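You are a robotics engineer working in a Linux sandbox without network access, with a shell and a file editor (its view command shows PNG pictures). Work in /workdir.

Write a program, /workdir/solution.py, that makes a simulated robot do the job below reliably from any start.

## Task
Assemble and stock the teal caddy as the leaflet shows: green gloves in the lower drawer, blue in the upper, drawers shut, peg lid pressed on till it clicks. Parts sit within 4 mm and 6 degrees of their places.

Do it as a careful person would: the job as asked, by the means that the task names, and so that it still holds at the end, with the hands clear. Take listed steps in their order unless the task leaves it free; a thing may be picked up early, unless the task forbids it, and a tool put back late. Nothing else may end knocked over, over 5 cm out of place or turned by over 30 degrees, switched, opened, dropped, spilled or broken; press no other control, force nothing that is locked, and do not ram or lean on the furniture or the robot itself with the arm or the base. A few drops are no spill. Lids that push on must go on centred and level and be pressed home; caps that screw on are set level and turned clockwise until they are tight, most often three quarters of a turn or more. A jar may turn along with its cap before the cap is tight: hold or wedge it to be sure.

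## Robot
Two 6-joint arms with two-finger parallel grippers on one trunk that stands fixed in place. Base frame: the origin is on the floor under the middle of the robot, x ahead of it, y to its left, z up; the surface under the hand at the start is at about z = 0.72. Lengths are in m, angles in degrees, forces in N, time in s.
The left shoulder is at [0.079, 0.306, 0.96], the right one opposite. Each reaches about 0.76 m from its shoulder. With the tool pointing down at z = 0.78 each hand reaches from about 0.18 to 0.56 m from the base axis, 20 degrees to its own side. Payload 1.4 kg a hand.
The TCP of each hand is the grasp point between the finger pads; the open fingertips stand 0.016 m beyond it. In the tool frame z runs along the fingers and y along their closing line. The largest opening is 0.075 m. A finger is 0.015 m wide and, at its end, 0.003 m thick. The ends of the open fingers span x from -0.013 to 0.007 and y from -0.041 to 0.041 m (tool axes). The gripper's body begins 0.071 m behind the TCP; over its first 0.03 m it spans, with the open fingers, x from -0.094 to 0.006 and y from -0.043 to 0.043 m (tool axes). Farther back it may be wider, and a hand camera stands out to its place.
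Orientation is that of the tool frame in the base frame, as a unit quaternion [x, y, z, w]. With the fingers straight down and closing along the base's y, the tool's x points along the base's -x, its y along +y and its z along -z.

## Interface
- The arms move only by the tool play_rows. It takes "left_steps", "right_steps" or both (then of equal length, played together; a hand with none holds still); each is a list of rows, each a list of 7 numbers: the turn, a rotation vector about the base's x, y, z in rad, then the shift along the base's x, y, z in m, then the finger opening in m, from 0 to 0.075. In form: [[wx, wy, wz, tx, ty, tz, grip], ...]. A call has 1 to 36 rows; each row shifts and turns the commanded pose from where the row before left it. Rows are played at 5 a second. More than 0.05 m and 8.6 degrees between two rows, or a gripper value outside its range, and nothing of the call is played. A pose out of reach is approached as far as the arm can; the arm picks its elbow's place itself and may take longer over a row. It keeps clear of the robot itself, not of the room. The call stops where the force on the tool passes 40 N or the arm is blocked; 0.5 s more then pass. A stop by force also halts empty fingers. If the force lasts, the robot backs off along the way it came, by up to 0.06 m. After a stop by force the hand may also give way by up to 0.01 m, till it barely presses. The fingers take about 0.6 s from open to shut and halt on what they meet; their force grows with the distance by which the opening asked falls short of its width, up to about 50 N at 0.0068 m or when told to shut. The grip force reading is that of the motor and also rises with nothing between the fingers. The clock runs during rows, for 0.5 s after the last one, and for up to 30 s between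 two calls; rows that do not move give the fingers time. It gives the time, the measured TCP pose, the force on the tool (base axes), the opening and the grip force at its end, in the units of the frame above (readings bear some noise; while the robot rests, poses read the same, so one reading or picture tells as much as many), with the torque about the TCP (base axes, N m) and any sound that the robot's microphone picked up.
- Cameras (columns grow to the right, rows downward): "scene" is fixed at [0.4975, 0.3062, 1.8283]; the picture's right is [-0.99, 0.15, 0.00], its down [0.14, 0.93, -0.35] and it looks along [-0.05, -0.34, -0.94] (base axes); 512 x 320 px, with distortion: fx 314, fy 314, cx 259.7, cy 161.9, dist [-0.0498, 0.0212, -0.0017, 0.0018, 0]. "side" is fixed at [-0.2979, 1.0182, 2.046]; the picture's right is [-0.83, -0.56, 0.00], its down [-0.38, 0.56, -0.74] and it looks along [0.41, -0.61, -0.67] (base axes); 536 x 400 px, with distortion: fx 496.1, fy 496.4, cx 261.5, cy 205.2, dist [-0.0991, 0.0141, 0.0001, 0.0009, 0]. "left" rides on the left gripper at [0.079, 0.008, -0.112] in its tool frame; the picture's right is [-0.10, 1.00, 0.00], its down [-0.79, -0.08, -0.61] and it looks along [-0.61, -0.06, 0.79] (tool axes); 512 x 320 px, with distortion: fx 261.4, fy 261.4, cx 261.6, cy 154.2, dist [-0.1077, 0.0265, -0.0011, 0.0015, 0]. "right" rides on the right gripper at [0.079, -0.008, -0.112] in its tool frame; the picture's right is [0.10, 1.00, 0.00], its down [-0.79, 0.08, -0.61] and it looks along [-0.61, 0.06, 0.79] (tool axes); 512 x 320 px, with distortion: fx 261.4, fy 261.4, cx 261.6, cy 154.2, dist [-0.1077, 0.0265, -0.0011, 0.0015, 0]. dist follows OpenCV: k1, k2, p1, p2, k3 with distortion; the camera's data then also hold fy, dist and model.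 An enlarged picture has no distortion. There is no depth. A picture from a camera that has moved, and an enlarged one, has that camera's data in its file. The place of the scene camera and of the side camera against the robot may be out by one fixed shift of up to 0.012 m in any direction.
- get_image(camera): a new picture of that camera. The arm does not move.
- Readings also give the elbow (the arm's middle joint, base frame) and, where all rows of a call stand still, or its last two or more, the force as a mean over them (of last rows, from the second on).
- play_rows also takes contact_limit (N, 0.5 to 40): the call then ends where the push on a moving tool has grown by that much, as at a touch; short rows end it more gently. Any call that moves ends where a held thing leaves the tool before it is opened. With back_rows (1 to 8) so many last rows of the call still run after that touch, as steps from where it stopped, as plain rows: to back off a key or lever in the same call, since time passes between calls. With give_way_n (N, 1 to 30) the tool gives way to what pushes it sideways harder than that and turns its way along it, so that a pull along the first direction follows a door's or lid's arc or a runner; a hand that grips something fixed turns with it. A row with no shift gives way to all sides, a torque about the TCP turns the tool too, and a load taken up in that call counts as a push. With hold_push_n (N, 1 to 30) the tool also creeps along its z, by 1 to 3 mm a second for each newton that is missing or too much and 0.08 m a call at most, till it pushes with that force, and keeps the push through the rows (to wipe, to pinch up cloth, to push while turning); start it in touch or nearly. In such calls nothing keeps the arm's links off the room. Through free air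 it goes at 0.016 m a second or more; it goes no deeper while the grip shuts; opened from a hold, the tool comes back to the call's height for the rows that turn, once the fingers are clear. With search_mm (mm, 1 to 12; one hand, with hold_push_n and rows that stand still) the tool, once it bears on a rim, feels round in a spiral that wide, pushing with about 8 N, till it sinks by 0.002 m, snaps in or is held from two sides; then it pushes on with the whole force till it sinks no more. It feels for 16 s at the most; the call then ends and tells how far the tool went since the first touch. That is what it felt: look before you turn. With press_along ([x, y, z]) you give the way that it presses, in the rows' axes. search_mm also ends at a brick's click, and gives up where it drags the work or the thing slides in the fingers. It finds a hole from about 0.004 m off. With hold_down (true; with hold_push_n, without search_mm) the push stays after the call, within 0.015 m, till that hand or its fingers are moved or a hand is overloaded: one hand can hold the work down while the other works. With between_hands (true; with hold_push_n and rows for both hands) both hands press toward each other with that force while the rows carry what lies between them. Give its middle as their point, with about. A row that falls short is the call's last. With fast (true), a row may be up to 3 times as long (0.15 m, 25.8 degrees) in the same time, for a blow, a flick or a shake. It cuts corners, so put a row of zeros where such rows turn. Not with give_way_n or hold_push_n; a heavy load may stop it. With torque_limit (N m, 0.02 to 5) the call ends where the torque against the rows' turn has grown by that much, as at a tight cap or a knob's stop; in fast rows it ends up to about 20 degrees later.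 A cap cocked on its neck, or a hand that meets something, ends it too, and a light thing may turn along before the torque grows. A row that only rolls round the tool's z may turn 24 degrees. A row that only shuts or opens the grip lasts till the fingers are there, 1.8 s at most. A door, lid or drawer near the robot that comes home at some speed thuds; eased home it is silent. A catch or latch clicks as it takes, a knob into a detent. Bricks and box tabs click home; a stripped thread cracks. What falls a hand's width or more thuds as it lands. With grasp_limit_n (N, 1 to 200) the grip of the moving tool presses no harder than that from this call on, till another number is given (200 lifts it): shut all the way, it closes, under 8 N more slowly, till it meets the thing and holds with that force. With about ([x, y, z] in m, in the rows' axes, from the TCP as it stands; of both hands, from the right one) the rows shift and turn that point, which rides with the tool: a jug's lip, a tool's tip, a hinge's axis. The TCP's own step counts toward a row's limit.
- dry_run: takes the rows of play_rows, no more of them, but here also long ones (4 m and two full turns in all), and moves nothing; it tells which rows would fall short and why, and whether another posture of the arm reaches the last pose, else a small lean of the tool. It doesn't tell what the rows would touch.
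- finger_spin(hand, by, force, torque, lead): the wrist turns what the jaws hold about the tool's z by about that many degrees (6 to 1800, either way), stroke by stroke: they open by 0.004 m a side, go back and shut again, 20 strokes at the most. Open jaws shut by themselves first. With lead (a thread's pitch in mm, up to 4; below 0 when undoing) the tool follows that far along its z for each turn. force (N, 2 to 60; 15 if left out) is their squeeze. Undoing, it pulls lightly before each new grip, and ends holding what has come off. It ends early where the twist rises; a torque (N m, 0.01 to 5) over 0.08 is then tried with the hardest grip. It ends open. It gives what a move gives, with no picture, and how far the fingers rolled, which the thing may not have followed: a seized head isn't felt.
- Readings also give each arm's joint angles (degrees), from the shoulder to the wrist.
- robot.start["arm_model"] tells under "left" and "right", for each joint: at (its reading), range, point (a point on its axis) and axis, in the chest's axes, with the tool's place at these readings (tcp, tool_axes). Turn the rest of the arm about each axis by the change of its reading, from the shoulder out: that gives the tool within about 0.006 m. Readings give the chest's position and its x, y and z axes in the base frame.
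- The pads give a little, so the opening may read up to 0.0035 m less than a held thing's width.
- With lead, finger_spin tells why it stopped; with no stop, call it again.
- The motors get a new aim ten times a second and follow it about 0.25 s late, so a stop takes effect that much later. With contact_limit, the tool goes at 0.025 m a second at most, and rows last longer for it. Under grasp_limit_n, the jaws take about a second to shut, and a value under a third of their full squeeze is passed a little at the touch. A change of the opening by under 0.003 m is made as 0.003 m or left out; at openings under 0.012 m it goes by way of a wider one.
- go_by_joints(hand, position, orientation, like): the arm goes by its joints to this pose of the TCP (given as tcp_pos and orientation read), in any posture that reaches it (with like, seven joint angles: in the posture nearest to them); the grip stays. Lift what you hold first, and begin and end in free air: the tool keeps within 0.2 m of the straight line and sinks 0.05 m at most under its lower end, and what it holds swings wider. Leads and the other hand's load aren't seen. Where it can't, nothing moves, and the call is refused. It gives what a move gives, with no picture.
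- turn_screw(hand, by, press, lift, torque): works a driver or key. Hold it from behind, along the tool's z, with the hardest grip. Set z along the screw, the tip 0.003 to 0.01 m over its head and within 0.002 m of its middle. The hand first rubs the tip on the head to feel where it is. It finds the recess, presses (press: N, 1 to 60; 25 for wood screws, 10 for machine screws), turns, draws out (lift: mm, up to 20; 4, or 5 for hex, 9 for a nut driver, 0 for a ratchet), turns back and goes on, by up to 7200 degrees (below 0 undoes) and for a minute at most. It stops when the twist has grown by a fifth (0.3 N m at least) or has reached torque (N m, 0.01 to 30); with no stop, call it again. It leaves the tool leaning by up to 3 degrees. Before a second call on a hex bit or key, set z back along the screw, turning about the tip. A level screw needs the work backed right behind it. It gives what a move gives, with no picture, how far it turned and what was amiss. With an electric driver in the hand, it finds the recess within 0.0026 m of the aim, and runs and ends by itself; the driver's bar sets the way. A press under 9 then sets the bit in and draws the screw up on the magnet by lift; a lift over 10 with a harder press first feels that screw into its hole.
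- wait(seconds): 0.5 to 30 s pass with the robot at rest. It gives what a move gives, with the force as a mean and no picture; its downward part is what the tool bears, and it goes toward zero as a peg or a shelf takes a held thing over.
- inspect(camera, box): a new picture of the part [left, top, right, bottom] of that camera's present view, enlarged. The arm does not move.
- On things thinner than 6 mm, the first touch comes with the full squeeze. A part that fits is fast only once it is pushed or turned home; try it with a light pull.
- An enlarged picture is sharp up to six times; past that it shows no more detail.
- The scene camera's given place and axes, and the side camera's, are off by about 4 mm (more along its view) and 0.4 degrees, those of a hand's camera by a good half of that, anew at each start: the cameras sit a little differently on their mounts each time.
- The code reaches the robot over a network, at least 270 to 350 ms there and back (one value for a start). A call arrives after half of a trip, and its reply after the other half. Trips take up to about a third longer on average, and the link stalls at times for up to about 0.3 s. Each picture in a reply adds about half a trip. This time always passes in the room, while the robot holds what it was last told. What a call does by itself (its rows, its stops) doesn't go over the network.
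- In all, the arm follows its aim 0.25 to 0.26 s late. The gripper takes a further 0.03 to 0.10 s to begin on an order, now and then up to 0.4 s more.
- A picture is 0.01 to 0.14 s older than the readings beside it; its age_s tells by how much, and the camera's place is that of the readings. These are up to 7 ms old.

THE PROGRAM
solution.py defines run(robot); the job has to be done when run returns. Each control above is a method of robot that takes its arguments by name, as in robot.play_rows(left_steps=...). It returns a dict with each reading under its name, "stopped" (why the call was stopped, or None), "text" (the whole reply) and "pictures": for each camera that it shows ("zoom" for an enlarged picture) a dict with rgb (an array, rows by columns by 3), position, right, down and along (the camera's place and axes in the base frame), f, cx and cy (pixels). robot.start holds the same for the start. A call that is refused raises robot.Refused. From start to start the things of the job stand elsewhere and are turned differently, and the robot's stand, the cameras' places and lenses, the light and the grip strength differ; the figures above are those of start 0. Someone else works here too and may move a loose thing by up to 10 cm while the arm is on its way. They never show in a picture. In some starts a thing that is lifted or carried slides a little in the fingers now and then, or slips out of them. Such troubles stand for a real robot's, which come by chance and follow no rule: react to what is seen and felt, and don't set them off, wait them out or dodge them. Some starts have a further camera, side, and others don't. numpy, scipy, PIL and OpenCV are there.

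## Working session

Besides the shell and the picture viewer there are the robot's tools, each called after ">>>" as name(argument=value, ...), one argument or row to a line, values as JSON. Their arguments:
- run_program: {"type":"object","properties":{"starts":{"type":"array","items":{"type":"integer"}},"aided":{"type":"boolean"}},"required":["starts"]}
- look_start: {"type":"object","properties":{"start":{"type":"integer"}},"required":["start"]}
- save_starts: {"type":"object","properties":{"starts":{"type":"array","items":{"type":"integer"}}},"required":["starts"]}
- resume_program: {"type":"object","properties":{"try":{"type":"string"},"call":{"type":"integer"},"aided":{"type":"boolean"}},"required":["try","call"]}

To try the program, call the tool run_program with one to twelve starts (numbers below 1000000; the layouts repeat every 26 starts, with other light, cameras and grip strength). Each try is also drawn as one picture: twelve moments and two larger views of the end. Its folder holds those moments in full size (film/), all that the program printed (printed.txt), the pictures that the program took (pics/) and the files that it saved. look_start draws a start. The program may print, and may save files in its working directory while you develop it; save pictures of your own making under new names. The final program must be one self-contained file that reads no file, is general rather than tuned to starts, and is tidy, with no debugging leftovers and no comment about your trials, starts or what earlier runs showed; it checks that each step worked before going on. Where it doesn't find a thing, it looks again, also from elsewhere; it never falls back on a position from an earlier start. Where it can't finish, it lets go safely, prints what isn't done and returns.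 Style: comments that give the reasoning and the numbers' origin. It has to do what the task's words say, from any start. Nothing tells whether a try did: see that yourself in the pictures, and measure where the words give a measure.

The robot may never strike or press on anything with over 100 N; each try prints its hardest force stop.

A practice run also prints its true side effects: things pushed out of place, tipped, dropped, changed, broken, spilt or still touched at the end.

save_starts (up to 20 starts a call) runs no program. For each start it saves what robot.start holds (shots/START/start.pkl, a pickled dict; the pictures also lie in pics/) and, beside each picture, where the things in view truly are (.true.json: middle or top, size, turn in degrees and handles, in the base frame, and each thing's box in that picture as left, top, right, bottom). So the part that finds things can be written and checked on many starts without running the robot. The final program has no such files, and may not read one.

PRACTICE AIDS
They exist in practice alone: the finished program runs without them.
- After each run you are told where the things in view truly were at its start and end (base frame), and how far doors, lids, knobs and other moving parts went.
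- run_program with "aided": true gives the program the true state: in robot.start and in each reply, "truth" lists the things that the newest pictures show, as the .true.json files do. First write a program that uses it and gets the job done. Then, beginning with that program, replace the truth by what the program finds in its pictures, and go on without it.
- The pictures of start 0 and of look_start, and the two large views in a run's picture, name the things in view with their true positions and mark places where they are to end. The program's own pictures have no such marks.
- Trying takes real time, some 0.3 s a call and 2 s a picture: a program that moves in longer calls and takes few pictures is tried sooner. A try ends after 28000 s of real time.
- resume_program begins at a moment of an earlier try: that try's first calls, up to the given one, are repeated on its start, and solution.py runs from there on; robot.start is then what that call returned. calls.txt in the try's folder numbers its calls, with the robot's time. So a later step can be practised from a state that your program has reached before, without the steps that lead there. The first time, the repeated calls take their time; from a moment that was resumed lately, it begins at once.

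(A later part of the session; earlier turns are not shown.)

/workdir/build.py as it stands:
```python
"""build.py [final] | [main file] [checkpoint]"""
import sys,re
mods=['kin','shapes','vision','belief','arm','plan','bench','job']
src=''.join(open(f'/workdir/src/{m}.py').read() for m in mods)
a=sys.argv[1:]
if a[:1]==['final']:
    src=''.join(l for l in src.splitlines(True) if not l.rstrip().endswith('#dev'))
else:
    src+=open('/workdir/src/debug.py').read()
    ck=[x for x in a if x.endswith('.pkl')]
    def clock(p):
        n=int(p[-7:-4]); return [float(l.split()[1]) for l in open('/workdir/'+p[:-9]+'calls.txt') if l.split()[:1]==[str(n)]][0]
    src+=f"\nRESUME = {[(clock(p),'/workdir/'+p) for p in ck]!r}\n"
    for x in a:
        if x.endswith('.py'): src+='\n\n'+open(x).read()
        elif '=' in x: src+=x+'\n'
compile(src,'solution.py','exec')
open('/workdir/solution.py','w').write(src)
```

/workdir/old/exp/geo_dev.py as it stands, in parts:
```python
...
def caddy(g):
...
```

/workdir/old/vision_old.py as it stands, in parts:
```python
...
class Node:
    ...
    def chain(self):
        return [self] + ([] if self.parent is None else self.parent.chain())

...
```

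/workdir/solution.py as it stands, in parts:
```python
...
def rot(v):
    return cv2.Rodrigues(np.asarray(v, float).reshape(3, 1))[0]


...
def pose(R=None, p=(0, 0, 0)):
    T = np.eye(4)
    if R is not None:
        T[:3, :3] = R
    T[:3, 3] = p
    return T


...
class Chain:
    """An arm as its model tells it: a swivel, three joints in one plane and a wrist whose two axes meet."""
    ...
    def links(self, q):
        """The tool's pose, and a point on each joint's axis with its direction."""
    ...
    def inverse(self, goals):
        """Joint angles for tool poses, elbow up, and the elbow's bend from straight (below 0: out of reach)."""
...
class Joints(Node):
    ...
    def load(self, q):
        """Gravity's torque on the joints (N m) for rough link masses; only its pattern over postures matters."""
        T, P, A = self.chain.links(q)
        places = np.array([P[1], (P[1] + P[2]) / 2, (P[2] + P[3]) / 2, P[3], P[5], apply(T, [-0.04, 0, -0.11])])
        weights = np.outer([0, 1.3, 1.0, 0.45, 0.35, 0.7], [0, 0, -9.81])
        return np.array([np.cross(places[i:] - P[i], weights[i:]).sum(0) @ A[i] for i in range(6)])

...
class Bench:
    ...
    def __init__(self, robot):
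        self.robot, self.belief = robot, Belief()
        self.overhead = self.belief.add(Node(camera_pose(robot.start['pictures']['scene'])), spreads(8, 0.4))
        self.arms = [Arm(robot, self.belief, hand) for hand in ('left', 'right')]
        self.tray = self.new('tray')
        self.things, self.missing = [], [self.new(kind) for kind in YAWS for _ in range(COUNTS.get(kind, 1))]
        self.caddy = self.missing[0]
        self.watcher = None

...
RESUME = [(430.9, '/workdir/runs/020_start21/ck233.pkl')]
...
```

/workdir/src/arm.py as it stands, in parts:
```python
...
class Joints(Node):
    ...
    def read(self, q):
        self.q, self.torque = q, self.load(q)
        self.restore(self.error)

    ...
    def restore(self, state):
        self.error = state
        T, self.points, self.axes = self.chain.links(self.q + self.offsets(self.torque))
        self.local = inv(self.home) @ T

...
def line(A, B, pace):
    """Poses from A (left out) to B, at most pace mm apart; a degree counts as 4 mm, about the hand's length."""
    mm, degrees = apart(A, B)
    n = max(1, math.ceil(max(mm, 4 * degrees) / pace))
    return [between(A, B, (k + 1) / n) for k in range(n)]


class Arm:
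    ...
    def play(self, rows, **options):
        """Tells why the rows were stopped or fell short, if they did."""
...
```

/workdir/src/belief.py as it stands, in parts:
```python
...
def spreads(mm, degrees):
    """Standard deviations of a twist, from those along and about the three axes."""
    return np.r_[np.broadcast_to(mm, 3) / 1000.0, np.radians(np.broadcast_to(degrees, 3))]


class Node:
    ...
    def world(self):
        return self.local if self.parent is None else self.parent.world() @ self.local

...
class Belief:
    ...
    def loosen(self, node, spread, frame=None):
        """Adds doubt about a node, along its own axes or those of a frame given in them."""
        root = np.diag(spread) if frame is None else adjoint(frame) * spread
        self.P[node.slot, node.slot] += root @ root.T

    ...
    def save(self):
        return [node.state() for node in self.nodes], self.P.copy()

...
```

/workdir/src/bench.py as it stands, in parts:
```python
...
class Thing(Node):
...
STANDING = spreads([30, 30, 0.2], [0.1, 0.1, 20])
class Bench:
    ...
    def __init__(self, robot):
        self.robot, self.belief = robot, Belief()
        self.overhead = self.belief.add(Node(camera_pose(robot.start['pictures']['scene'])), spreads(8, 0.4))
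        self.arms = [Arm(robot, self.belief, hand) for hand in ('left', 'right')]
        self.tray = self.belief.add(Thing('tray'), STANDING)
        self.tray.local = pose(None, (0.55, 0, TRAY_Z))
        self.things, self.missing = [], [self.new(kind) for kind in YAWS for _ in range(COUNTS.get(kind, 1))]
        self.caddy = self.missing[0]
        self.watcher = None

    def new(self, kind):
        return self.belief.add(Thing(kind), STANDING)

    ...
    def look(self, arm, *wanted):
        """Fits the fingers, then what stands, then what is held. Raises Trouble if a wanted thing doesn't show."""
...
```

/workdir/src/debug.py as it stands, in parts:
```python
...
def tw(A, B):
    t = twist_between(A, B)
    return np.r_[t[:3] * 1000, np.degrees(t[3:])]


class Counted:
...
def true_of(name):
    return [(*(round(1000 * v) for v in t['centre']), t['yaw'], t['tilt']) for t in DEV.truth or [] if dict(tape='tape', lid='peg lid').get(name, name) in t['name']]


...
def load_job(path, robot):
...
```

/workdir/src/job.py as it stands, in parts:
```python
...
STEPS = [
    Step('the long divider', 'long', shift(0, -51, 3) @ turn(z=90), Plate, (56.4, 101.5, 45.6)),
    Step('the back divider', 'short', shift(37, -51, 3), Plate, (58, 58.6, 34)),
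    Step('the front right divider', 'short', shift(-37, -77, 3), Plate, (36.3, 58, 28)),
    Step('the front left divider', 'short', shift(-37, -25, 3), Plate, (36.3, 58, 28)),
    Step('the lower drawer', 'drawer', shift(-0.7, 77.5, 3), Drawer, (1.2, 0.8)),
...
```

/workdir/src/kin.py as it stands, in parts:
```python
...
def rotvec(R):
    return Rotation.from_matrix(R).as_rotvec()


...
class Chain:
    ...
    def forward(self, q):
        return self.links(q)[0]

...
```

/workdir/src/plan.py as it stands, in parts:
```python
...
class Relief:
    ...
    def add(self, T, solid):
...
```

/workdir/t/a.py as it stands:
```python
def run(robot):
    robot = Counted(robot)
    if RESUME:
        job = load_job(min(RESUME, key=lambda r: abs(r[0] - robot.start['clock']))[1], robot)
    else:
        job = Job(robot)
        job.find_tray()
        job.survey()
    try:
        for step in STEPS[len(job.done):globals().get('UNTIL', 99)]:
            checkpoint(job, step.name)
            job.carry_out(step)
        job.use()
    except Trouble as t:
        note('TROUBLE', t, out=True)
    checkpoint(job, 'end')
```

```bash
cd /workdir && cat src/job.py src/debug.py; cat lg.sh off.py; ls runs
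```

```text
# ---------------------------------------------------------------- the ways to fit a part

class Fitting:
    """Brings a held part to its seat. Offsets are poses of the part in the seat's frame."""

    LEAD, WATCHED = np.eye(4), False

    def __init__(self, bench, arm, step, seat, last):
        self.bench, self.arm, self.part, self.step, self.seat, self.last = bench, arm, arm.held, step, seat, last

    @staticmethod
    def ways(step):
        """The ways to end the step, each as a cost, a turn of the seat, and the offsets that the hand has to reach."""
        turns = range(0, 360, 10) if len(YAWS[step.kind]) == 1 else (0, 180)
        return [(0.3 * (yaw != 0), turn(z=yaw), [shift(0, 0, 70), np.eye(4)]) for yaw in turns]

    def tool(self, offset):
        return self.bench.caddy.world() @ self.seat @ offset @ inv(self.part.local)

    def offset(self):
        return inv(self.bench.caddy.world() @ self.seat) @ self.part.world()

    def error(self, offset):
        """The part's shift (mm) and turn (degrees) from this offset, at the end that leads."""
        return twist_between(offset @ self.LEAD, self.offset() @ self.LEAD) * np.repeat([1000, 180 / math.pi], 3)

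    def see(self):
        self.bench.look(self.arm, self.part, self.bench.caddy)
        note('  at', self.error(np.eye(4)), 'in hand', tw(inv(self.bench.grasp), self.part.local), true_of(self.part.kind))  #dev

    def go(self, *offsets, pace=3, free=False):
        self.bench.go(self.arm, *map(self.tool, offsets), pace=pace, free=free)

    def arrive(self, offset):
        self.bench.travel(self.arm, self.tool(offset))
        self.see()

    def steer(self, offset, within):
        """Goes to an offset in free air and looks, till the part is within these errors of it."""
        for _ in range(4):
            self.go(offset, pace=4, free=True)
            self.see()
            if (np.abs(self.error(offset)) < within).all():
                break

    def clear_height(self):
        """How far over its seat the part is above all that stands round it (mm)."""
        seat = self.bench.caddy.world() @ self.seat
        return 1000 * self.bench.relief().rise([seat], self.part.skin(), 7)[0]

    def run(self):
        top, last = self.clear_height(), 1000 * self.last[2, 3]
        self.arrive(shift(0, 0, max(top, last) + 18))
        self.steer(shift(0, 0, max(top, last + 5)), [1.5, 1.5, 5, 2, 2, 2])
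        if top > last + 25:
            self.go(shift(0, 0, last + 10), pace=5, free=True)
            self.see()
        self.go(shift(0, 0, last - 1.5))
        self.see()
        if self.error(self.last)[2] > 5:
            raise Trouble(f'{self.step.name} rests on something above its place')

    def leave(self):
        self.bench.let_go(self.arm, self.bench.caddy)
        self.bench.go(self.arm, shift(0, 0, 35) @ self.arm.tool.world(), pace=6)


class Gloves(Fitting):
    """The hand is wider than the tower, so it lets the bundle go as low as it gets."""

    @staticmethod
    def ways(step):
        return [(0.1 * (yaw != 0) + h / 30, turn(z=yaw), [shift(0, 0, 110 - 1000 * step.seat[2, 3]), shift(0, 0, h)])
                for yaw in (0, 180) for h in range(0, 60, 4)]


class Plate(Fitting):
    """A divider has 1 mm of play each way. Its far corner goes in first and finds the far wall by touch."""

    WATCHED = True

    @staticmethod
    def ways(step):
        near, _, ribs = step.heights
        return [(0, np.eye(4), [shift(-8, 0, near + 20), shift(0, 0, ribs), np.eye(4)])]

    def at(self, along, across, height, pitch=0.0):
        half = 1000 * self.part.high[0]
        return shift(along - half, across, height) @ turn(y=pitch) @ shift(half, 0, 0)

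    def feet(self):
        """The two lower corners in the seat's frame (mm)."""
        return 1000 * apply(self.offset(), [(self.part.low[0], 0, 0), (self.part.high[0], 0, 0)])

    def sink(self, height, pitch):
        """Goes down to this height; where the plate stays on a wall or rib, rubs it round till it drops in."""
        self.go(self.at(1, 0, height, pitch), pace=2.5)
        for radius in 1.5, 2.5, 3.5, None:
            self.see()
            if self.feet()[:, 2].max() < max(height, 0) + 3:
                return np.abs(self.feet()[:, 1]).max() < 3
            if radius:
                note('  rub', radius)  #dev
                turns = np.arange(17) * math.pi / 4
                self.go(*[self.at(0.5 + 0.6 * radius * math.sin(a / 2), radius * math.sin(a), height, pitch) for a in turns], pace=5)
        return False

    def run(self):
        near, far, ribs = self.step.heights
        # The far corner has to be 4 mm under the far wall's top while the near one is 4 mm over the near wall's.
        pitch = max(1.5, math.degrees((near + 8 - far) / (2000 * self.part.high[0])))
        self.arrive(self.at(-9, 0, near + 20))
        for _ in range(3):
            self.steer(self.at(-5, 0, near + 4, pitch), [2.5, 1, 2.5, 1, 1, 0.8])
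            self.go(self.at(1.5, 0, near + 3, pitch), self.at(1.5, 0, near - 2, min(pitch, 3)), pace=2)
            if self.sink(ribs - 8, 0.5) and self.sink(-2.5, 0):
                return
            self.go(self.at(0, 0, near + 6), pace=4)
        raise Trouble(f'{self.step.name} does not go into its slots')


class Drawer(Fitting):
    """A drawer has 2 mm of play to each side, and the lower one 2.5 mm in height."""

    LEAD, WATCHED = shift(73, 0, 0), True
    # This far out its nose is at the tower's mouth.
    MOUTH = -147

    @staticmethod
    def ways(step):
        return [(0, np.eye(4), [shift(Drawer.MOUTH - 9, 0, 30), shift(Drawer.MOUTH - 9, 0, 3), np.eye(4)])]

    def at(self, x, height, pitch=0.0):
        return shift(x, 0, height) @ self.LEAD @ turn(y=pitch) @ inv(self.LEAD)

    def run(self):
        lift, play = self.step.heights
        self.arrive(self.at(self.MOUTH - 11, lift + 22, 5))
        for _ in range(4):
            self.go(self.at(self.MOUTH - 10, lift, 2), pace=4, free=True)
            self.see()
            self.steer(self.at(self.MOUTH - 4, lift, 2), [3, 1.2, play, 0.8, 1, 0.8])
            self.go(self.at(self.MOUTH + 9, lift, 2), pace=2)
            self.see()
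            if self.error(np.eye(4))[0] > self.MOUTH + 4:
                break
        else:
            raise Trouble(f'{self.step.name} does not go into the tower')
        self.go(self.at(self.MOUTH + 16, 0.8, 0.5), self.at(-105, 0.8), pace=4)
        for x in -55, -10, 1.5:
            self.see()
            self.go(self.at(x, 0.8), pace=5)
        self.see()

    def leave(self):
        self.bench.let_go(self.arm, self.bench.caddy)
        back = self.bench.caddy.world()[:3, :3] @ (-15, 0, 25)
        self.bench.go(self.arm, shift(*back) @ self.arm.tool.world(), pace=5)


class Lid(Fitting):
    WATCHED = True

    @staticmethod
    def ways(step):
        return [(0.3 * (yaw != 0), turn(z=yaw), [shift(0, 0, 50), shift(0, 0, 10), np.eye(4)]) for yaw in (0, 180)]

    def run(self):
        self.arrive(shift(0, 0, 28))
        self.steer(shift(0, 0, 10), [0.8, 0.8, 3, 0.8, 0.8, 0.6])
        self.go(shift(0, 0, -3), pace=2)
        self.see()
        checkpoint(self.bench, 'lid down')  #dev
        self.arm.play([[0] * 6 + [0]] * 20, hold_push_n=25, press_along=[0, 0, -1])
        note(self.arm.reply['text'])  #dev
        self.see()


# ---------------------------------------------------------------- the leaflet

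class Step:
    def __init__(self, name, kind, seat, fitting=Fitting, heights=()):
        self.name, self.kind, self.seat, self.fitting, self.heights = name, kind, seat, fitting, heights


# Seats are in the caddy's frame. A divider's heights over its seat: the near wall, the far wall, the highest ribs.
STEPS = [
    Step('the long divider', 'long', shift(0, -51, 3) @ turn(z=90), Plate, (56.4, 101.5, 45.6)),
    Step('the back divider', 'short', shift(37, -51, 3), Plate, (58, 58.6, 34)),
    Step('the front right divider', 'short', shift(-37, -77, 3), Plate, (36.3, 58, 28)),
    Step('the front left divider', 'short', shift(-37, -25, 3), Plate, (36.3, 58, 28)),
    Step('the lower drawer', 'drawer', shift(-0.7, 77.5, 3), Drawer, (1.2, 0.8)),
    Step('the green gloves', 'green', shift(-1, 77.5, 6), Gloves),
    Step('the upper drawer', 'drawer', shift(-0.7, 77.5, 52.7), Drawer, (4, 2.5)),
    Step('the blue gloves', 'blue', shift(-1, 77.5, 55.7), Gloves),
    Step('the peg lid', 'lid', shift(0, 77.5, 100), Lid),
    Step('the tape roll', 'tape', shift(0, 77.5, 107.6)),
    Step('the purple gauze roll', 'purple', shift(-37, -103, 3)),
    Step('the yellow tub', 'yellow', shift(-37, -51, 3)),
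    Step('the brown bottle', 'brown', shift(-37, 1, 3)),
    Step('the red carton', 'red', shift(37, -90, 3)),
    Step('the pink bottle', 'pink', shift(37, -12, 3))]


class Job(Bench):
    def __init__(self, robot):
        super().__init__(robot)
        self.done = []

    def plan(self, step):
        """The best part, arm, grasp and way for a step."""
        ways, relief = step.fitting.ways(step), self.relief()
        poses = [[self.caddy.world() @ step.seat @ S @ offset for offset in offsets] for _, S, offsets in ways]
        options = []
        for part in self.things:
            if part.kind == step.kind and part not in self.done:
                for arm in self.arms:
                    choice = Choice(arm, part, relief)
                    options.append((*choice.best(poses, [way[0] for way in ways], relief), arm, part))
        value, way, grasp, width, arm, part = max(options, key=lambda option: option[0])
        if way is None:
            raise Trouble(f'neither arm can bring {step.name} to its place')
        note('plan', step.name, arm.hand, value, 'turn', heading(ways[way][1]), 'last', ways[way][2][-1][:3, 3] * 1000, 'at', grasp[:3, 3] * 1000,  #dev
             'azimuth', math.degrees(math.atan2(grasp[1, 2], grasp[0, 2])), 'tilt', math.degrees(math.acos(-grasp[2, 2])))  #dev
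        return arm, part, grasp, width, step.seat @ ways[way][1], ways[way][2]

    def carry_out(self, step):
        arm, part, grasp, width, seat, offsets = self.plan(step)
        self.grasp = grasp  #dev
        if step.fitting.WATCHED:
            self.use(arm, self.watcher)
            poses = [self.caddy.world() @ seat @ offset for offset in [np.eye(4), shift(0, 0, 70) @ offsets[0]] + offsets[:2]]
            self.watch(arm, part, poses[-1], [T @ grasp for T in [shift(0, 0, 60) @ part.world()] + poses])
        else:
            self.use(arm)
        self.pick(arm, part, grasp, width)
        fitting = step.fitting(self, arm, step, seat, offsets[-1])
        fitting.run()
        fitting.leave()
        self.belief.put(part, seat, self.caddy, spreads(2, 2))
        self.look(arm, part)
        note('done', step.name, fitting.error(np.eye(4)), out=True)  #dev
        self.done.append(part)


# ---------------------------------------------------------------- development only
import pickle, sys, types, time, os
np.set_printoptions(precision=2, suppress=True, linewidth=220)
DEV = types.SimpleNamespace(calls=0, truth={}, spent={}, t0=time.time(), show=True, quiet=False)


def note(*a, out=False):
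    words = [f'[{DEV.calls}]'] + [f'{x:.2f}' if isinstance(x, (float, np.floating)) else x for x in a]
    with open('log.txt', 'a') as f:
        print(*words, file=f)
    if out:
        print(*words)


def tw(A, B):
    t = twist_between(A, B)
    return np.r_[t[:3] * 1000, np.degrees(t[3:])]


class Counted:
    def __init__(self, robot):
        self.robot, self.start, self.Refused = robot, robot.start, robot.Refused
        self.log('start', {}, self.start)

    def log(self, name, kw, r):
        if type(self.robot).__name__ != 'Replay':
            r = dict(r, pictures={c: {k: v for k, v in p.items() if k != 'rgb'} for c, p in (r.get('pictures') or {}).items()})
            with open('replies.pkl', 'ab') as f:
                pickle.dump((DEV.calls, name, kw, r), f)

    def __getattr__(self, name):
        def call(**kw):
            t = time.time()
            r = getattr(self.robot, name)(**kw)
            DEV.spent[name] = np.add(DEV.spent.get(name, 0), (1, time.time() - t, max(len(kw.get('left_steps', [])), len(kw.get('right_steps', [])))))
            DEV.calls += 1
            self.log(name, kw, r)
            if r.get('truth'):
                DEV.truth = r['truth']
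            return r
        return call


def tell(arm):
    r = arm.reply
    text = [l for l in r['text'].splitlines() if any(w in l.lower() for w in ('sound', 'click', 'thud', 'heard', 'felt', 'sank', 'touch', 'reach'))]
    if not DEV.quiet or text or r['stopped']:
        note(' ', arm.hand[0], 'tcp', arm.tool.world()[:3, 3] * 1000, 'lag', (arm.chain.forward(arm.joints.q)[:3, 3] - arm.chain.forward(arm.aim)[:3, 3]) * 1000,
             'F', r[arm.hand + '_ft_force'], 'op', 1000 * arm.opening, r['stopped'] or '', *text)


def show(bench, pics, name, hits=None):
    if hits is not None:
        note('look', name, ' '.join(f"{getattr(t, 'kind', 'hand')}:{support(h):.2f}/{len(h)}" for t, h in hits.items() if len(h) > 8 and 'holder' not in getattr(t, 'kind', '')))
    if not DEV.show:
        return
    ims, scene = [], bench.scene()
    with open('looks.pkl', 'ab') as f:
        pickle.dump(dict(call=DEV.calls, name=name, truth=DEV.truth, things=[(t.kind, t.world(), t.parent is not None and t.parent is not bench.caddy) for t in scene[:-2]],
                         hands=[(a.tool.world(), a.opening) for a in bench.arms],
                         pics=[dict(p.raw, pose=p.node.world(), rgb=cv2.imencode('.jpg', p.raw['rgb'], [cv2.IMWRITE_JPEG_QUALITY, 96])[1])
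                               for p in (pics if isinstance(pics, list) else [pics])]), f)
    for pic in pics if isinstance(pics, list) else [pics]:
        scale = 1.5 if pic.size[1] < 400 else 1
        im = cv2.resize(np.clip(pic.rgb[:, :, ::-1] * 1.3, 0, 255).astype(np.uint8), None, fx=scale, fy=scale, interpolation=cv2.INTER_CUBIC)
        for o in bench.belief.outlines([pic], scene[1:], scene):
            o.measure(3)
            for (u, v), w, s in zip((o.uv + 0.5) * scale - 0.5, o.match(2.0)[1], o.clear):
                cv2.circle(im, (int(round(u)), int(round(v))), 1, (0, 255, 0) if w > 0.25 else ((0, 0, 255) if s else (255, 0, 255)), -1)
        ims.append(im)
    cv2.imwrite(f'o{DEV.calls:03d}_{name}.jpg', np.hstack(ims), [cv2.IMWRITE_JPEG_QUALITY, 88])


def true_of(name):
    return [(*(round(1000 * v) for v in t['centre']), t['yaw'], t['tilt']) for t in DEV.truth or [] if dict(tape='tape', lid='peg lid').get(name, name) in t['name']]


class Saver(pickle.Pickler):
    def persistent_id(self, obj):
        if isinstance(obj, Counted):
            return ('robot',)
        if isinstance(obj, type) and globals().get(obj.__name__) is obj and obj is not Rotation:
            return ('class', obj.__name__)
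        return None

    def reducer_override(self, obj):
        if not isinstance(obj, type) and globals().get(type(obj).__name__) is type(obj) and not isinstance(obj, Counted):
            state = {k: v for k, v in obj.__dict__.items()}
            if isinstance(obj, Thing):
                state['solids'] = None
            if isinstance(obj, Picture):
                state['changes'], state['maps'], state['rgb'], state['raw'] = {}, {}, None, None
            if isinstance(obj, Arm):
                state['skins'], state['reply'] = {}, None
            return object.__new__, (type(obj),), state
        return NotImplemented


def checkpoint(job, name):
    note('checkpoint', name, f'real {time.time() - DEV.t0:.0f} s, cpu {time.process_time():.0f} s', DEV.spent)
    with open(f'ck{DEV.calls:03d}.pkl', 'wb') as f:
        Saver(f).dump(job)


def load_job(path, robot):
    class Loader(pickle.Unpickler):
        def persistent_load(self, pid):
            return robot if pid[0] == 'robot' else globals()[pid[1]]
    job = Loader(open(path, 'rb')).load()
    DEV.calls = int(os.path.basename(path)[2:-4])
    for n in job.belief.nodes:
        if isinstance(n, Thing):
            n.solids = SHAPES[n.kind]
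    for a in job.arms:
        a.back, a.tool.solids = wrist_shape(1000 * a.mount[1, 3]), hand_shape(a.opening)
    return job
#!/bin/bash
# lg.sh run [from [to]] : compact log
awk -v a=${2:-0} -v b=${3:-99999} '{ if (match($0,/^\[[0-9]+\]/)) n=substr($0,2,RLENGTH-2)+0; if (n>=a && n<=b) print }' /workdir/runs/$1/log.txt | sed -E 's/  +/ /g; s/\[ /[/g; s/ \]/]/g; s/ lag \[[^]]*\]//; s/ real .*//' | python3 -c "
import sys,re
for l in sys.stdin:
    l=l.rstrip()
    if ' look ' in l and '$V'=='':
        l=' '.join(w for w in l.split() if ':' not in w or float(w.split(':')[1].split('/')[0])<0.5 or w.startswith('caddy'))
    print(re.sub(r'(\d\.\d)\d+',r'\1',l) if ' look ' not in l else l)
" | cut -c1-220
"""Offline: a Job with things at their true places for a stand (planner tests)."""
import sys; sys.path.insert(0,'/workdir')
from dev import *
import types
ns={'__name__':'sol'}; exec(compile(open('/workdir/solution.py').read(),'/workdir/solution.py','exec'),ns)
os.makedirs('/tmp/rp',exist_ok=True); os.chdir('/tmp/rp')
ns['note']=lambda *a,out=False: print(*[f'{x:.2f}' if isinstance(x,(float,np.floating)) else x for x in a])
globals().update({k:v for k,v in ns.items() if k[:2]!='__'})
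STANDS={0:(620,-260),1:(620,-310),2:(670,-360),5:(620,-210),6:(670,-310),7:(670,-210),12:(570,-210),13:(620,-360),18:(570,-260)}
LAY=dict(caddy=[(-5,193)],long=[(0,0)],short=[(-165,56),(-165,98),(-165,140)],drawer=[(5,403),(5,530)],green=[(-190,535)],blue=[(-190,440)],tape=[(-215,360)],
         pink=[(-140,-125)],red=[(-140,-45)],brown=[(-225,5)],yellow=[(-225,-60)],purple=[(-225,-130)],lid=[(5,-100)])
def make_job(n):
    start=pickle.load(open(f'/workdir/shots/{n}/start.pkl','rb'))
    job=Job(types.SimpleNamespace(start=start)); x0,y0=STANDS[n]
    P=lambda x,y: shift(x0+x,y0+y,724)
    job.tray.local=P(-90,205); lay={k:list(v) for k,v in LAY.items()}
    for t in list(job.missing):
        t.local=P(*lay[t.kind].pop()); job.things.append(t); job.missing.remove(t)
        if t.kind+'_holder' in SHAPES:
            h=job.new(t.kind+'_holder'); h.local=t.local.copy(); job.things.append(h)
    return job
003_start2
004_start0
004_start3
005_start10
006_start12
007_start12
008_start12
008_start14
008_start21
009_start14
009_start21
010_start0
010_start10
010_start19
010_start2
010_start3
010_start7
011_start12
012_start12
013_start12
014_start12
015_start12
016_start10
016_start12
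016_start21
017_start12
018_start10
018_start12
018_start14
018_start21
019_start21
020_start21
021_start21
022_start21
```

```bash
cd /workdir && python3 - <<'E'
import re
s=open('src/bench.py').read()
s=s.replace("self.tray = self.belief.add(Thing('tray'), STANDING)\n","self.tray = self.new('tray')\n")
open('src/bench.py','w').write(s)
E
python3 build.py t/a.py runs/020_start21/ck233.pkl && ./lg.sh 022_start21 | tail -30
```

```text
[233] checkpoint the peg lid
[233] plan the peg lid right 1.3 turn 0.0 last [0. 0. 0.] at [0. 0. 33.] azimuth 30.0 tilt 45.0
[234] l tcp [199.4 449.6 961.7] F [1.1, 0.9, 0.7] op 61.6
[235] l tcp [460.8 237.2 1025.5] F [3.8, 0.6, 2.3] op 61.6
[236] look left purple:0.44/19 caddy:0.77/197
[236] watch 0.9 0.9 [462.2 238.2 1024.7]
[237] r tcp [569.7 -304.3 805.0] F [-0.4, -0.6, 0.8] op 40.0
[238] look right caddy:0.96/142
[239] r tcp [566.7 -306.1 775.1] F [-2.5, 1.5, 0.6] op 40.0
[240] look right caddy:0.94/113
[241] r tcp [566.9 -304.2 756.0] F [0.6, 0.0, 0.7] op 40.0
[242] r tcp [567.0 -304.7 755.8] F [-0.2, -1.3, 0.3] op 21.2
[243] r tcp [589.8 -241.4 1093.1] F [-2.7, 0.4, -1.1] op 21.2 right hand out of reach, approached as far as the arm can: row 14 (row 14: the arm can't take that pose from this posture; short by 0.0 m and 0.0 degrees)
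[243] TROUBLE the right arm was stopped: row 14 (row 14: the arm can't take that pose from this posture; short by 0.0 m and 0.0 degrees)
[243] checkpoint end
```

>>> resume_program(
  try="020_start21",
  call=233,
  aided=true,
)

```text
start 21: the program ran to its end; ended at 492 s after 31 calls; force stops 0; side effects: org top is still touched; picture: runs/023_start21/film.png
truly, at the start (base frame, m): long divider middle [0.57, -0.21, 0.753], turned 0.0 degrees; short divider middle [0.405, -0.07, 0.747], turned -90.0 degrees; short divider middle [0.405, -0.112, 0.747], turned -90.0 degrees; short divider middle [0.405, -0.154, 0.747], turned -90.0 degrees; white drawer middle [0.565, 0.32, 0.746], turned -90.0 degrees; white drawer middle [0.565, 0.193, 0.746], turned -90.0 degrees; green glove bundle middle [0.38, 0.325, 0.734], turned -90.0 degrees; blue glove bundle middle [0.38, 0.23, 0.734], turned -90.0 degrees; plaster tape roll middle [0.355, 0.15, 0.736], turned -90.0 degrees; pink lotion bottle middle [0.43, -0.335, 0.78], turned -90.0 degrees; red dressing carton middle [0.43, -0.255, 0.764], turned -90.0 degrees; brown antiseptic bottle middle [0.345, -0.205, 0.763], turned -90.0 degrees; yellow cotton bud tub middle [0.345, -0.27, 0.764], turned -90.0 degrees; purple gauze roll middle [0.345, -0.34, 0.761], turned -90.0 degrees; peg lid middle [0.575, -0.31, 0.746], turned -90.0 degrees; grey parts tray middle [0.48, -0.005, 0.729], turned -90.0 degrees
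truly, at the end (base frame, m): long divider middle [0.588, -0.052, 0.757], turned 89.0 degrees; short divider middle [0.625, -0.052, 0.751], turned -91.0 degrees; short divider middle [0.551, -0.026, 0.751], turned -91.0 degrees; short divider middle [0.551, -0.078, 0.751], turned -91.0 degrees; white drawer middle [0.578, 0.076, 0.8], turned -91.0 degrees; white drawer middle [0.577, 0.077, 0.75], turned -91.0 degrees; green glove bundle middle [0.582, 0.076, 0.742], turned -92.0 degrees; blue glove bundle middle [0.585, 0.076, 0.792], turned -91.0 degrees; plaster tape roll middle [0.355, 0.15, 0.736], turned -90.0 degrees; pink lotion bottle middle [0.43, -0.335, 0.78], turned -90.0 degrees; red dressing carton middle [0.43, -0.255, 0.764], turned -90.0 degrees; brown antiseptic bottle middle [0.345, -0.205, 0.763], turned -90.0 degrees; yellow cotton bud tub middle [0.345, -0.27, 0.764], turned -90.0 degrees; purple gauze roll middle [0.345, -0.34, 0.761], turned -90.0 degrees; peg lid middle [0.59, 0.077, 0.847], turned -91.0 degrees; teal caddy middle [0.589, -0.001, 0.776], turned -91.0 degrees
[264] TROUBLE the caddy is not where it was
```

```bash
cd /workdir && V=1 ./lg.sh 023_start21; ls runs/023_start21
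```

```text
[233] checkpoint the peg lid
[233] plan the peg lid right 1.3 turn 0.0 last [0. 0. 0.] at [0. 0. 33.] azimuth 30.0 tilt 45.0
[233] route top 961.4 ease -1.6
[234] l tcp [199.3 450.0 961.7] F [1.1, 0.9, 0.8] op 61.6
[234] route top 1024.3 ease -1.6
[235] l tcp [460.0 236.3 1026.2] F [-0.4, 0.2, 0.1] op 61.6
[236] look left hand:0.73/158 long:0.64/11 drawer:0.80/74 blue:0.81/25 brown:0.79/20 yellow:0.74/16 short:0.69/12 red:0.84/21 purple:0.44/19 lid:0.86/41 pink:0.76/13 caddy:0.77/197
[236] watch 0.9 0.9 [461.2 237.1 1025.6]
[236] route top 960.2 ease -2.4
[237] r tcp [569.3 -304.5 804.5] F [-0.3, -0.6, 0.7] op 40.0
[238] look right hand:0.78/174 long:0.66/22 short:0.72/11 short:0.67/9 lid:0.71/92 caddy:0.96/123
[239] r tcp [567.6 -306.8 776.0] F [0.9, 0.8, 1.7] op 40.0
[240] look right hand:0.74/174 long:0.83/20 short:0.69/11 lid:0.76/93 caddy:0.96/112
[241] r tcp [565.8 -304.0 755.4] F [0.3, 0.0, 0.7] op 40.0
[242] r tcp [566.5 -304.3 756.7] F [-0.1, -1.3, -0.4] op 40.0
[243] r tcp [566.9 -304.7 756.6] F [0.1, 0.0, -0.2] op 21.2
[243] route top 890.9 ease 1.0
[244] r tcp [555.8 63.1 879.4] F [-0.3, -0.1, 0.2] op 21.2
[246] look right hand:0.76/161 drawer:0.66/97 caddy:0.74/351 blue:0.71/21 short:0.67/10 drawer:0.42/36 red:0.67/30 lid:0.75/396
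[246] at [-2.2 -3.3 22.7 -0.2 0.4 0.8] in hand [0.7 0.7 0.5 0.5 -0.2 0.3] [(563, 57, 869, -89.0, 1)]
[247] r tcp [558.0 63.2 863.5] F [-5.6, -5.0, -0.9] op 21.2
[249] look right hand:0.74/159 drawer:0.66/100 caddy:0.72/370 short:0.67/11 drawer:0.45/42 red:0.57/22 lid:0.73/413
[249] at [-1.7 -1.5 8.0 -0.3 0.3 0.0] in hand [0.5 0.6 0.3 0.6 -0.4 0.4] [(564, 59, 854, -90.0, 1)]
[250] r tcp [557.4 66.3 864.3] F [2.4, 2.2, -0.7] op 21.2
[252] look right hand:0.75/159 drawer:0.65/99 caddy:0.59/379 short:0.67/11 drawer:0.41/42 red:0.55/22 lid:0.73/413
[252] at [-1.4 0.5 8.0 -0.0 -0.1 0.2] in hand [0.3 0.6 0.3 0.7 -0.4 0.4] [(564, 61, 854, -90.0, 1)]
[253] r tcp [558.3 65.8 868.3] F [-1.1, -1.1, -0.7] op 21.2
[255] look right hand:0.74/159 drawer:0.64/97 caddy:0.61/374 long:0.71/10 short:0.71/10 drawer:0.43/39 red:0.55/22 lid:0.66/374
[255] at [-0.9 1.1 12.3 0.1 0.2 -0.1] in hand [0.8 1. 0.2 0.7 -0.3 0.4] [(564, 61, 859, -91.0, 1)]
[256] r tcp [558.4 64.6 866.1] F [1.1, 0.5, -1.4] op 21.2
[258] look right hand:0.75/159 drawer:0.67/107 caddy:0.61/368 short:0.71/10 drawer:0.41/41 red:0.57/22 lid:0.70/396
[258] at [-0.6 -0.0 10.1 -0.1 -0.1 -0.0] in hand [0.7 0.9 0.2 0.7 -0.3 0.4] [(564, 60, 857, -90.0, 1)]
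[259] r tcp [557.6 65.7 858.8] F [-0.7, -0.9, 1.0] op 21.2
[261] look right hand:0.75/159 drawer:0.68/103 caddy:0.59/344 short:0.78/21 drawer:0.43/42 red:0.52/18 lid:0.73/400
[261] at [-1.3 0.2 3.6 -0.0 0.4 -0.1] in hand [0.3 0.7 0.9 0.5 -0.0 0.4] [(565, 61, 850, -91.0, 0)]
[261] checkpoint lid down
[262] r tcp [582.0 81.6 850.5] F [-7.4, -3.9, 12.9] op 21.2 heard: snap
[262] clock: 491.3
left_tcp_pos: [0.4, 0.2, 1.0]
left_orientation: [0.4, 0.8, -0.1, 0.2]
left_ft_force: [0.0, -0.1, -0.3]
left_mean force: [-0.3, 0.2, -0.2]
left_moment: [0.0, -0.0, 0.0]
left_opening: 0.0
left_grasp_force: 0.0
left_joint angles: [4.1, 19.5, 0.0, 71.9, 68.4, 65.0, -48.2]
left_elbow: [0.1, 0.2, 1.2]
right_tcp_pos: [0.5, 0.0, 0.8]
right_orientation: [-0.2, 0.8, 0.1, 0.4]
right_ft_force: [-7.4, -3.9, 12.9]
right_mean force: [-6.8, -4.6, 14.0]
right_moment: [-0.3, 0.2, -0.1]
right_opening: 0.0
right_grasp_force: 58.0
right_joint angles: [37.1, 53.3, 0.0, 69.0, 0.6, 95.0, 5.2]
right_elbow: [0.2, -0.1, 1.1]
right joints allow a turn about the tool's z of: [110.0, -120.0]
chest position: [-0.0, -0.0, 0.9]
chest axes: [[1.0, 0.0, 0.0], [0.0, 1.0, 0.0], [-0.0, -0.0, 1.0]]
heard: snap
[264] look right hand:0.74/158 drawer:0.13/189 blue:0.20/16 caddy:0.12/490 long:0.08/12 short:0.11/28 drawer:0.04/42 lid:0.47/354
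[264] TROUBLE the caddy is not where it was
[264] checkpoint end
calls.txt
ck233.pkl
ck261.pkl
ck264.pkl
film
film.png
log.txt
looks.pkl
o236_left.jpg
o238_right.jpg
o240_right.jpg
o246_right.jpg
o249_right.jpg
o252_right.jpg
o255_right.jpg
o258_right.jpg
o261_right.jpg
o264_right.jpg
pics
printed.txt
replies.pkl
solution.py
```

View /workdir/runs/023_start21/film.png

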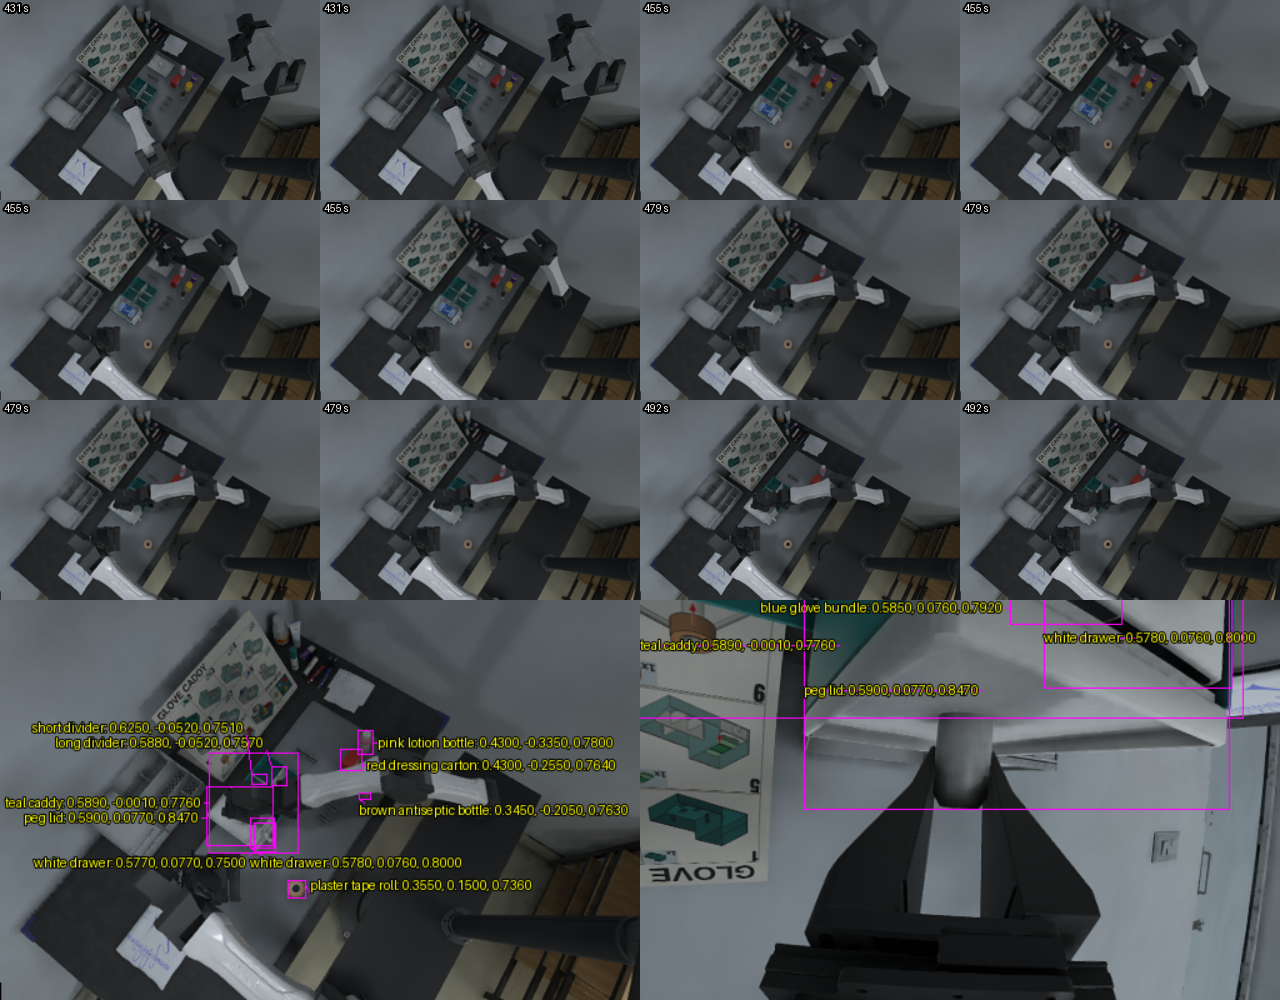

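```bash
cd /workdir && cat > /tmp/k.py <<'E'
import sys; sys.path.insert(0,'/workdir')
from dev import *
import pickle
ns={'__name__':'sol'}; exec(compile(open('/workdir/solution.py').read(),'/workdir/solution.py','exec'),ns)
globals().update({k:v for k,v in ns.items() if k[:2]!='__'})
def reads(p):
    out=[]
    with open(p,'rb') as f:
        while True:
            try: out.append(pickle.load(f))
            except EOFError: return out
for run in ['018_start21','018_start14','018_start10']:
  R=reads(f'/workdir/runs/{run}/replies.pkl'); st=R[0][3]
  for hand in 'left','right':
    ch=Chain(st['arm_model'][hand], pose(np.array(st['chest axes']).T, st['chest position']))
    cmd=ch.tool; X=[];Y=[]
    for n,name,kw,r in R[1:]:
        if name!='play_rows' or hand+'_steps' not in kw: continue
        for row in kw[hand+'_steps']:
            cmd=pose(rot(row[:3])@cmd[:3,:3],cmd[:3,3]+row[3:6])
        T=pose(Rotation.from_quat(r[hand+'_orientation']).as_matrix(), r[hand+'_tcp_pos'])
        if r['stopped'] or any('out of reach' in k for k in r): cmd=T; continue
        q=ch.inverse(T)[0][0]; qc=ch.inverse(cmd)[0][0]
        _,P,A=ch.links(q)
        F=np.array(r[hand+'_ft_force']); M=np.array(r[hand+'_moment'])
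        tau=np.array([A[i]@(np.cross(T[:3,3]-P[i],F)+M) for i in range(6)])
        X.append(q-qc); Y.append(tau)
    X=np.array(X);Y=np.array(Y)
    if len(X)<10: continue
    print(run,hand,len(X))
    for i in range(6):
        k,b=np.polyfit(X[:,i],Y[:,i],1)
        print('  j',i,'k %.1f b %.2f  res %.3f  sd tau %.3f sd dq(deg) %.2f'%(k,b,np.std(Y[:,i]-k*X[:,i]-b),Y[:,i].std(),np.degrees(X[:,i].std())))
E
python3 /tmp/k.py; grep -n "right_ft_force\|right_mean\|right_moment\|right_joint a\|right_tcp" runs/023_start21/log.txt
```

```text
018_start21 left 30
  j 0 k 0.4 b -0.03  res 0.247  sd tau 0.247 sd dq(deg) 0.92
  j 1 k 2.2 b -0.03  res 0.340  sd tau 0.346 sd dq(deg) 1.71
  j 2 k 0.4 b 0.09  res 0.394  sd tau 0.396 sd dq(deg) 4.47
  j 3 k -0.4 b 0.07  res 0.250  sd tau 0.252 sd dq(deg) 4.04
  j 4 k -0.4 b 0.02  res 0.126  sd tau 0.126 sd dq(deg) 0.53
  j 5 k -0.6 b -0.02  res 0.055  sd tau 0.056 sd dq(deg) 0.87
018_start21 right 49
  j 0 k 7.3 b -0.06  res 0.300  sd tau 0.301 sd dq(deg) 0.13
  j 1 k 22.0 b -0.18  res 0.547  sd tau 0.567 sd dq(deg) 0.38
  j 2 k 29.1 b -0.19  res 0.471  sd tau 0.514 sd dq(deg) 0.40
  j 3 k -12.3 b -0.11  res 0.340  sd tau 0.355 sd dq(deg) 0.48
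  j 4 k 3.0 b 0.03  res 0.106  sd tau 0.107 sd dq(deg) 0.25
  j 5 k 0.1 b -0.02  res 0.067  sd tau 0.067 sd dq(deg) 0.18
018_start14 left 16
  j 0 k 3.1 b 0.00  res 0.230  sd tau 0.232 sd dq(deg) 0.54
  j 1 k -3.1 b -0.07  res 0.276  sd tau 0.278 sd dq(deg) 0.51
  j 2 k -0.8 b -0.02  res 0.378  sd tau 0.381 sd dq(deg) 3.54
  j 3 k 0.3 b 0.01  res 0.206  sd tau 0.207 sd dq(deg) 4.58
  j 4 k -9.2 b 0.01  res 0.073  sd tau 0.089 sd dq(deg) 0.32
  j 5 k 1.2 b -0.01  res 0.028  sd tau 0.029 sd dq(deg) 0.39
018_start14 right 58
  j 0 k 15.3 b -0.01  res 0.325  sd tau 0.330 sd dq(deg) 0.22
  j 1 k 23.8 b -0.15  res 0.565  sd tau 0.586 sd dq(deg) 0.38
  j 2 k 6.3 b 0.01  res 0.716  sd tau 0.718 sd dq(deg) 0.51
  j 3 k -1.8 b 0.01  res 0.523  sd tau 0.524 sd dq(deg) 0.53
  j 4 k -0.6 b -0.00  res 0.099  sd tau 0.099 sd dq(deg) 0.31
  j 5 k 3.2 b -0.01  res 0.071  sd tau 0.072 sd dq(deg) 0.24
018_start10 left 13
  j 0 k 69.2 b 0.02  res 0.199  sd tau 0.315 sd dq(deg) 0.20
  j 1 k 37.6 b -0.11  res 0.531  sd tau 0.542 sd dq(deg) 0.17
  j 2 k 85.4 b -0.17  res 0.312  sd tau 0.453 sd dq(deg) 0.22
  j 3 k -12.5 b 0.00  res 0.178  sd tau 0.193 sd dq(deg) 0.34
  j 4 k -8.8 b -0.04  res 0.067  sd tau 0.079 sd dq(deg) 0.28
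  j 5 k 2.3 b 0.00  res 0.033  sd tau 0.035 sd dq(deg) 0.28
018_start10 right 35
  j 0 k 4.3 b -0.02  res 0.347  sd tau 0.348 sd dq(deg) 0.14
  j 1 k -1.3 b -0.09  res 0.569  sd tau 0.569 sd dq(deg) 0.59
  j 2 k 27.1 b 0.04  res 0.636  sd tau 0.752 sd dq(deg) 0.85
  j 3 k -35.7 b 0.13  res 0.457  sd tau 0.601 sd dq(deg) 0.63
  j 4 k 3.8 b 0.01  res 0.099  sd tau 0.101 sd dq(deg) 0.33
  j 5 k 4.4 b -0.00  res 0.087  sd tau 0.089 sd dq(deg) 0.23
48:right_tcp_pos: [0.5838, 0.0825, 0.8706]
50:right_ft_force: [-7.4, -3.9, 12.9]
51:right_mean force: [-6.84, -4.63, 14.02]
52:right_moment: [-0.3, 0.27, -0.16]
55:right_joint angles: [37.1, 53.3, 0.0, 69.0, 0.6, 95.0, 5.2]
```

```bash
cd /workdir && head -5 runs/023_start21/calls.txt; tail -8 runs/023_start21/calls.txt; cat t/b.py
```

```text
1 5.1 s play_rows
2 8.8 s play_rows
3 9.0 s get_image
4 10.6 s inspect
5 11.0 s inspect
257 479.2 s get_image
258 479.7 s inspect
259 484.2 s play_rows
260 484.4 s get_image
261 484.9 s inspect
262 491.3 s play_rows
263 491.6 s get_image
264 492.1 s inspect
def run(robot):
    job = Job(robot); rng = np.random.default_rng(0); out = []
    for arm in job.arms:
        side = 1 if arm.hand == 'left' else -1
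        for call in range(160):
            poses = []
            az, tilt = rng.uniform(-70, 70), rng.uniform(0, 60)
            p = np.array([rng.uniform(0.3, 0.4), side * rng.uniform(-0.1, 0.5), rng.uniform(0.72, 1.0)])
            for k in range(30):
                poses.append(pose(None, p - (0.007 * k, 0, 0)) @ aim(az, tilt))
            if arm.ease(poses[:8]).min() < 0:
                continue
            rows, A = [], arm.chain.tool
            for T in poses:
                rows.append([*rotvec(T[:3, :3] @ A[:3, :3].T), *(T[:3, 3] - A[:3, 3]), 0.02]); A = T
            try:
                r = robot.dry_run(**{arm.hand + '_steps': np.array(rows).tolist()})
            except robot.Refused as e:
                print('refused', e); continue
            out.append((arm.hand, poses, r['text']))
            if len(out) < 3: print(az, tilt, p, r['text'][:1200])
    pickle.dump(out, open('dry.pkl', 'wb'))
```

```bash
cd /workdir && cat > t/c.py <<'E'
def run(robot):
    robot = Counted(robot)
    job = load_job(RESUME[0][1], robot)
    arm = job.arms[1]
    K = np.array([80, 80, 80, 10, 10, 10.0])
    q0 = arm.joints.q.copy(); T0, P, A = arm.chain.links(q0)
    J = np.cross(A, T0[:3, 3] - P)
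    for F in (1, 2, 4, 6, 8, 10, 13, 16, 19, 22, 25, 12, 0):
        q = q0 + J @ (0, 0, -F) / K
        goal = arm.chain.forward(q); rows = []
        for T in line(arm.command, goal, 5) + [goal] * 2:
            rows.append([*rotvec(T[:3, :3] @ arm.command[:3, :3].T), *(T[:3, 3] - arm.command[:3, 3]), 0]); arm.command = T
        arm.play(rows); r = arm.reply
        T, P, A = arm.chain.links(arm.joints.q)
        Fr, M = np.array(r['right_ft_force']), np.array(r['right_moment'])
        tau = np.array([A[i] @ (np.cross(T[:3, 3] - P[i], Fr) + M) for i in range(6)])
        print(F, 'moved', (T[:3, 3] - T0[:3, 3]) * 1000, 'F', Fr, 'M', M, 'dq', np.degrees(arm.joints.q - q), 'tau', tau, r.get('heard'), r['stopped'])
        if F in (4, 10, 25, 0):
            job.belief.loosen(job.caddy, spreads([3, 3, .1], [.1, .1, 1]))
            saved = job.belief.save()
            try: job.look(arm)
            except Trouble as t: print(t)
            print('   ', true_of('lid'), true_of('caddy'), tw(job.caddy.world() @ STEPS[8].seat, arm.held.world()))
            job.belief.restore(saved)
E
python3 build.py t/c.py runs/023_start21/ck261.pkl
```

```text
(no output)
```

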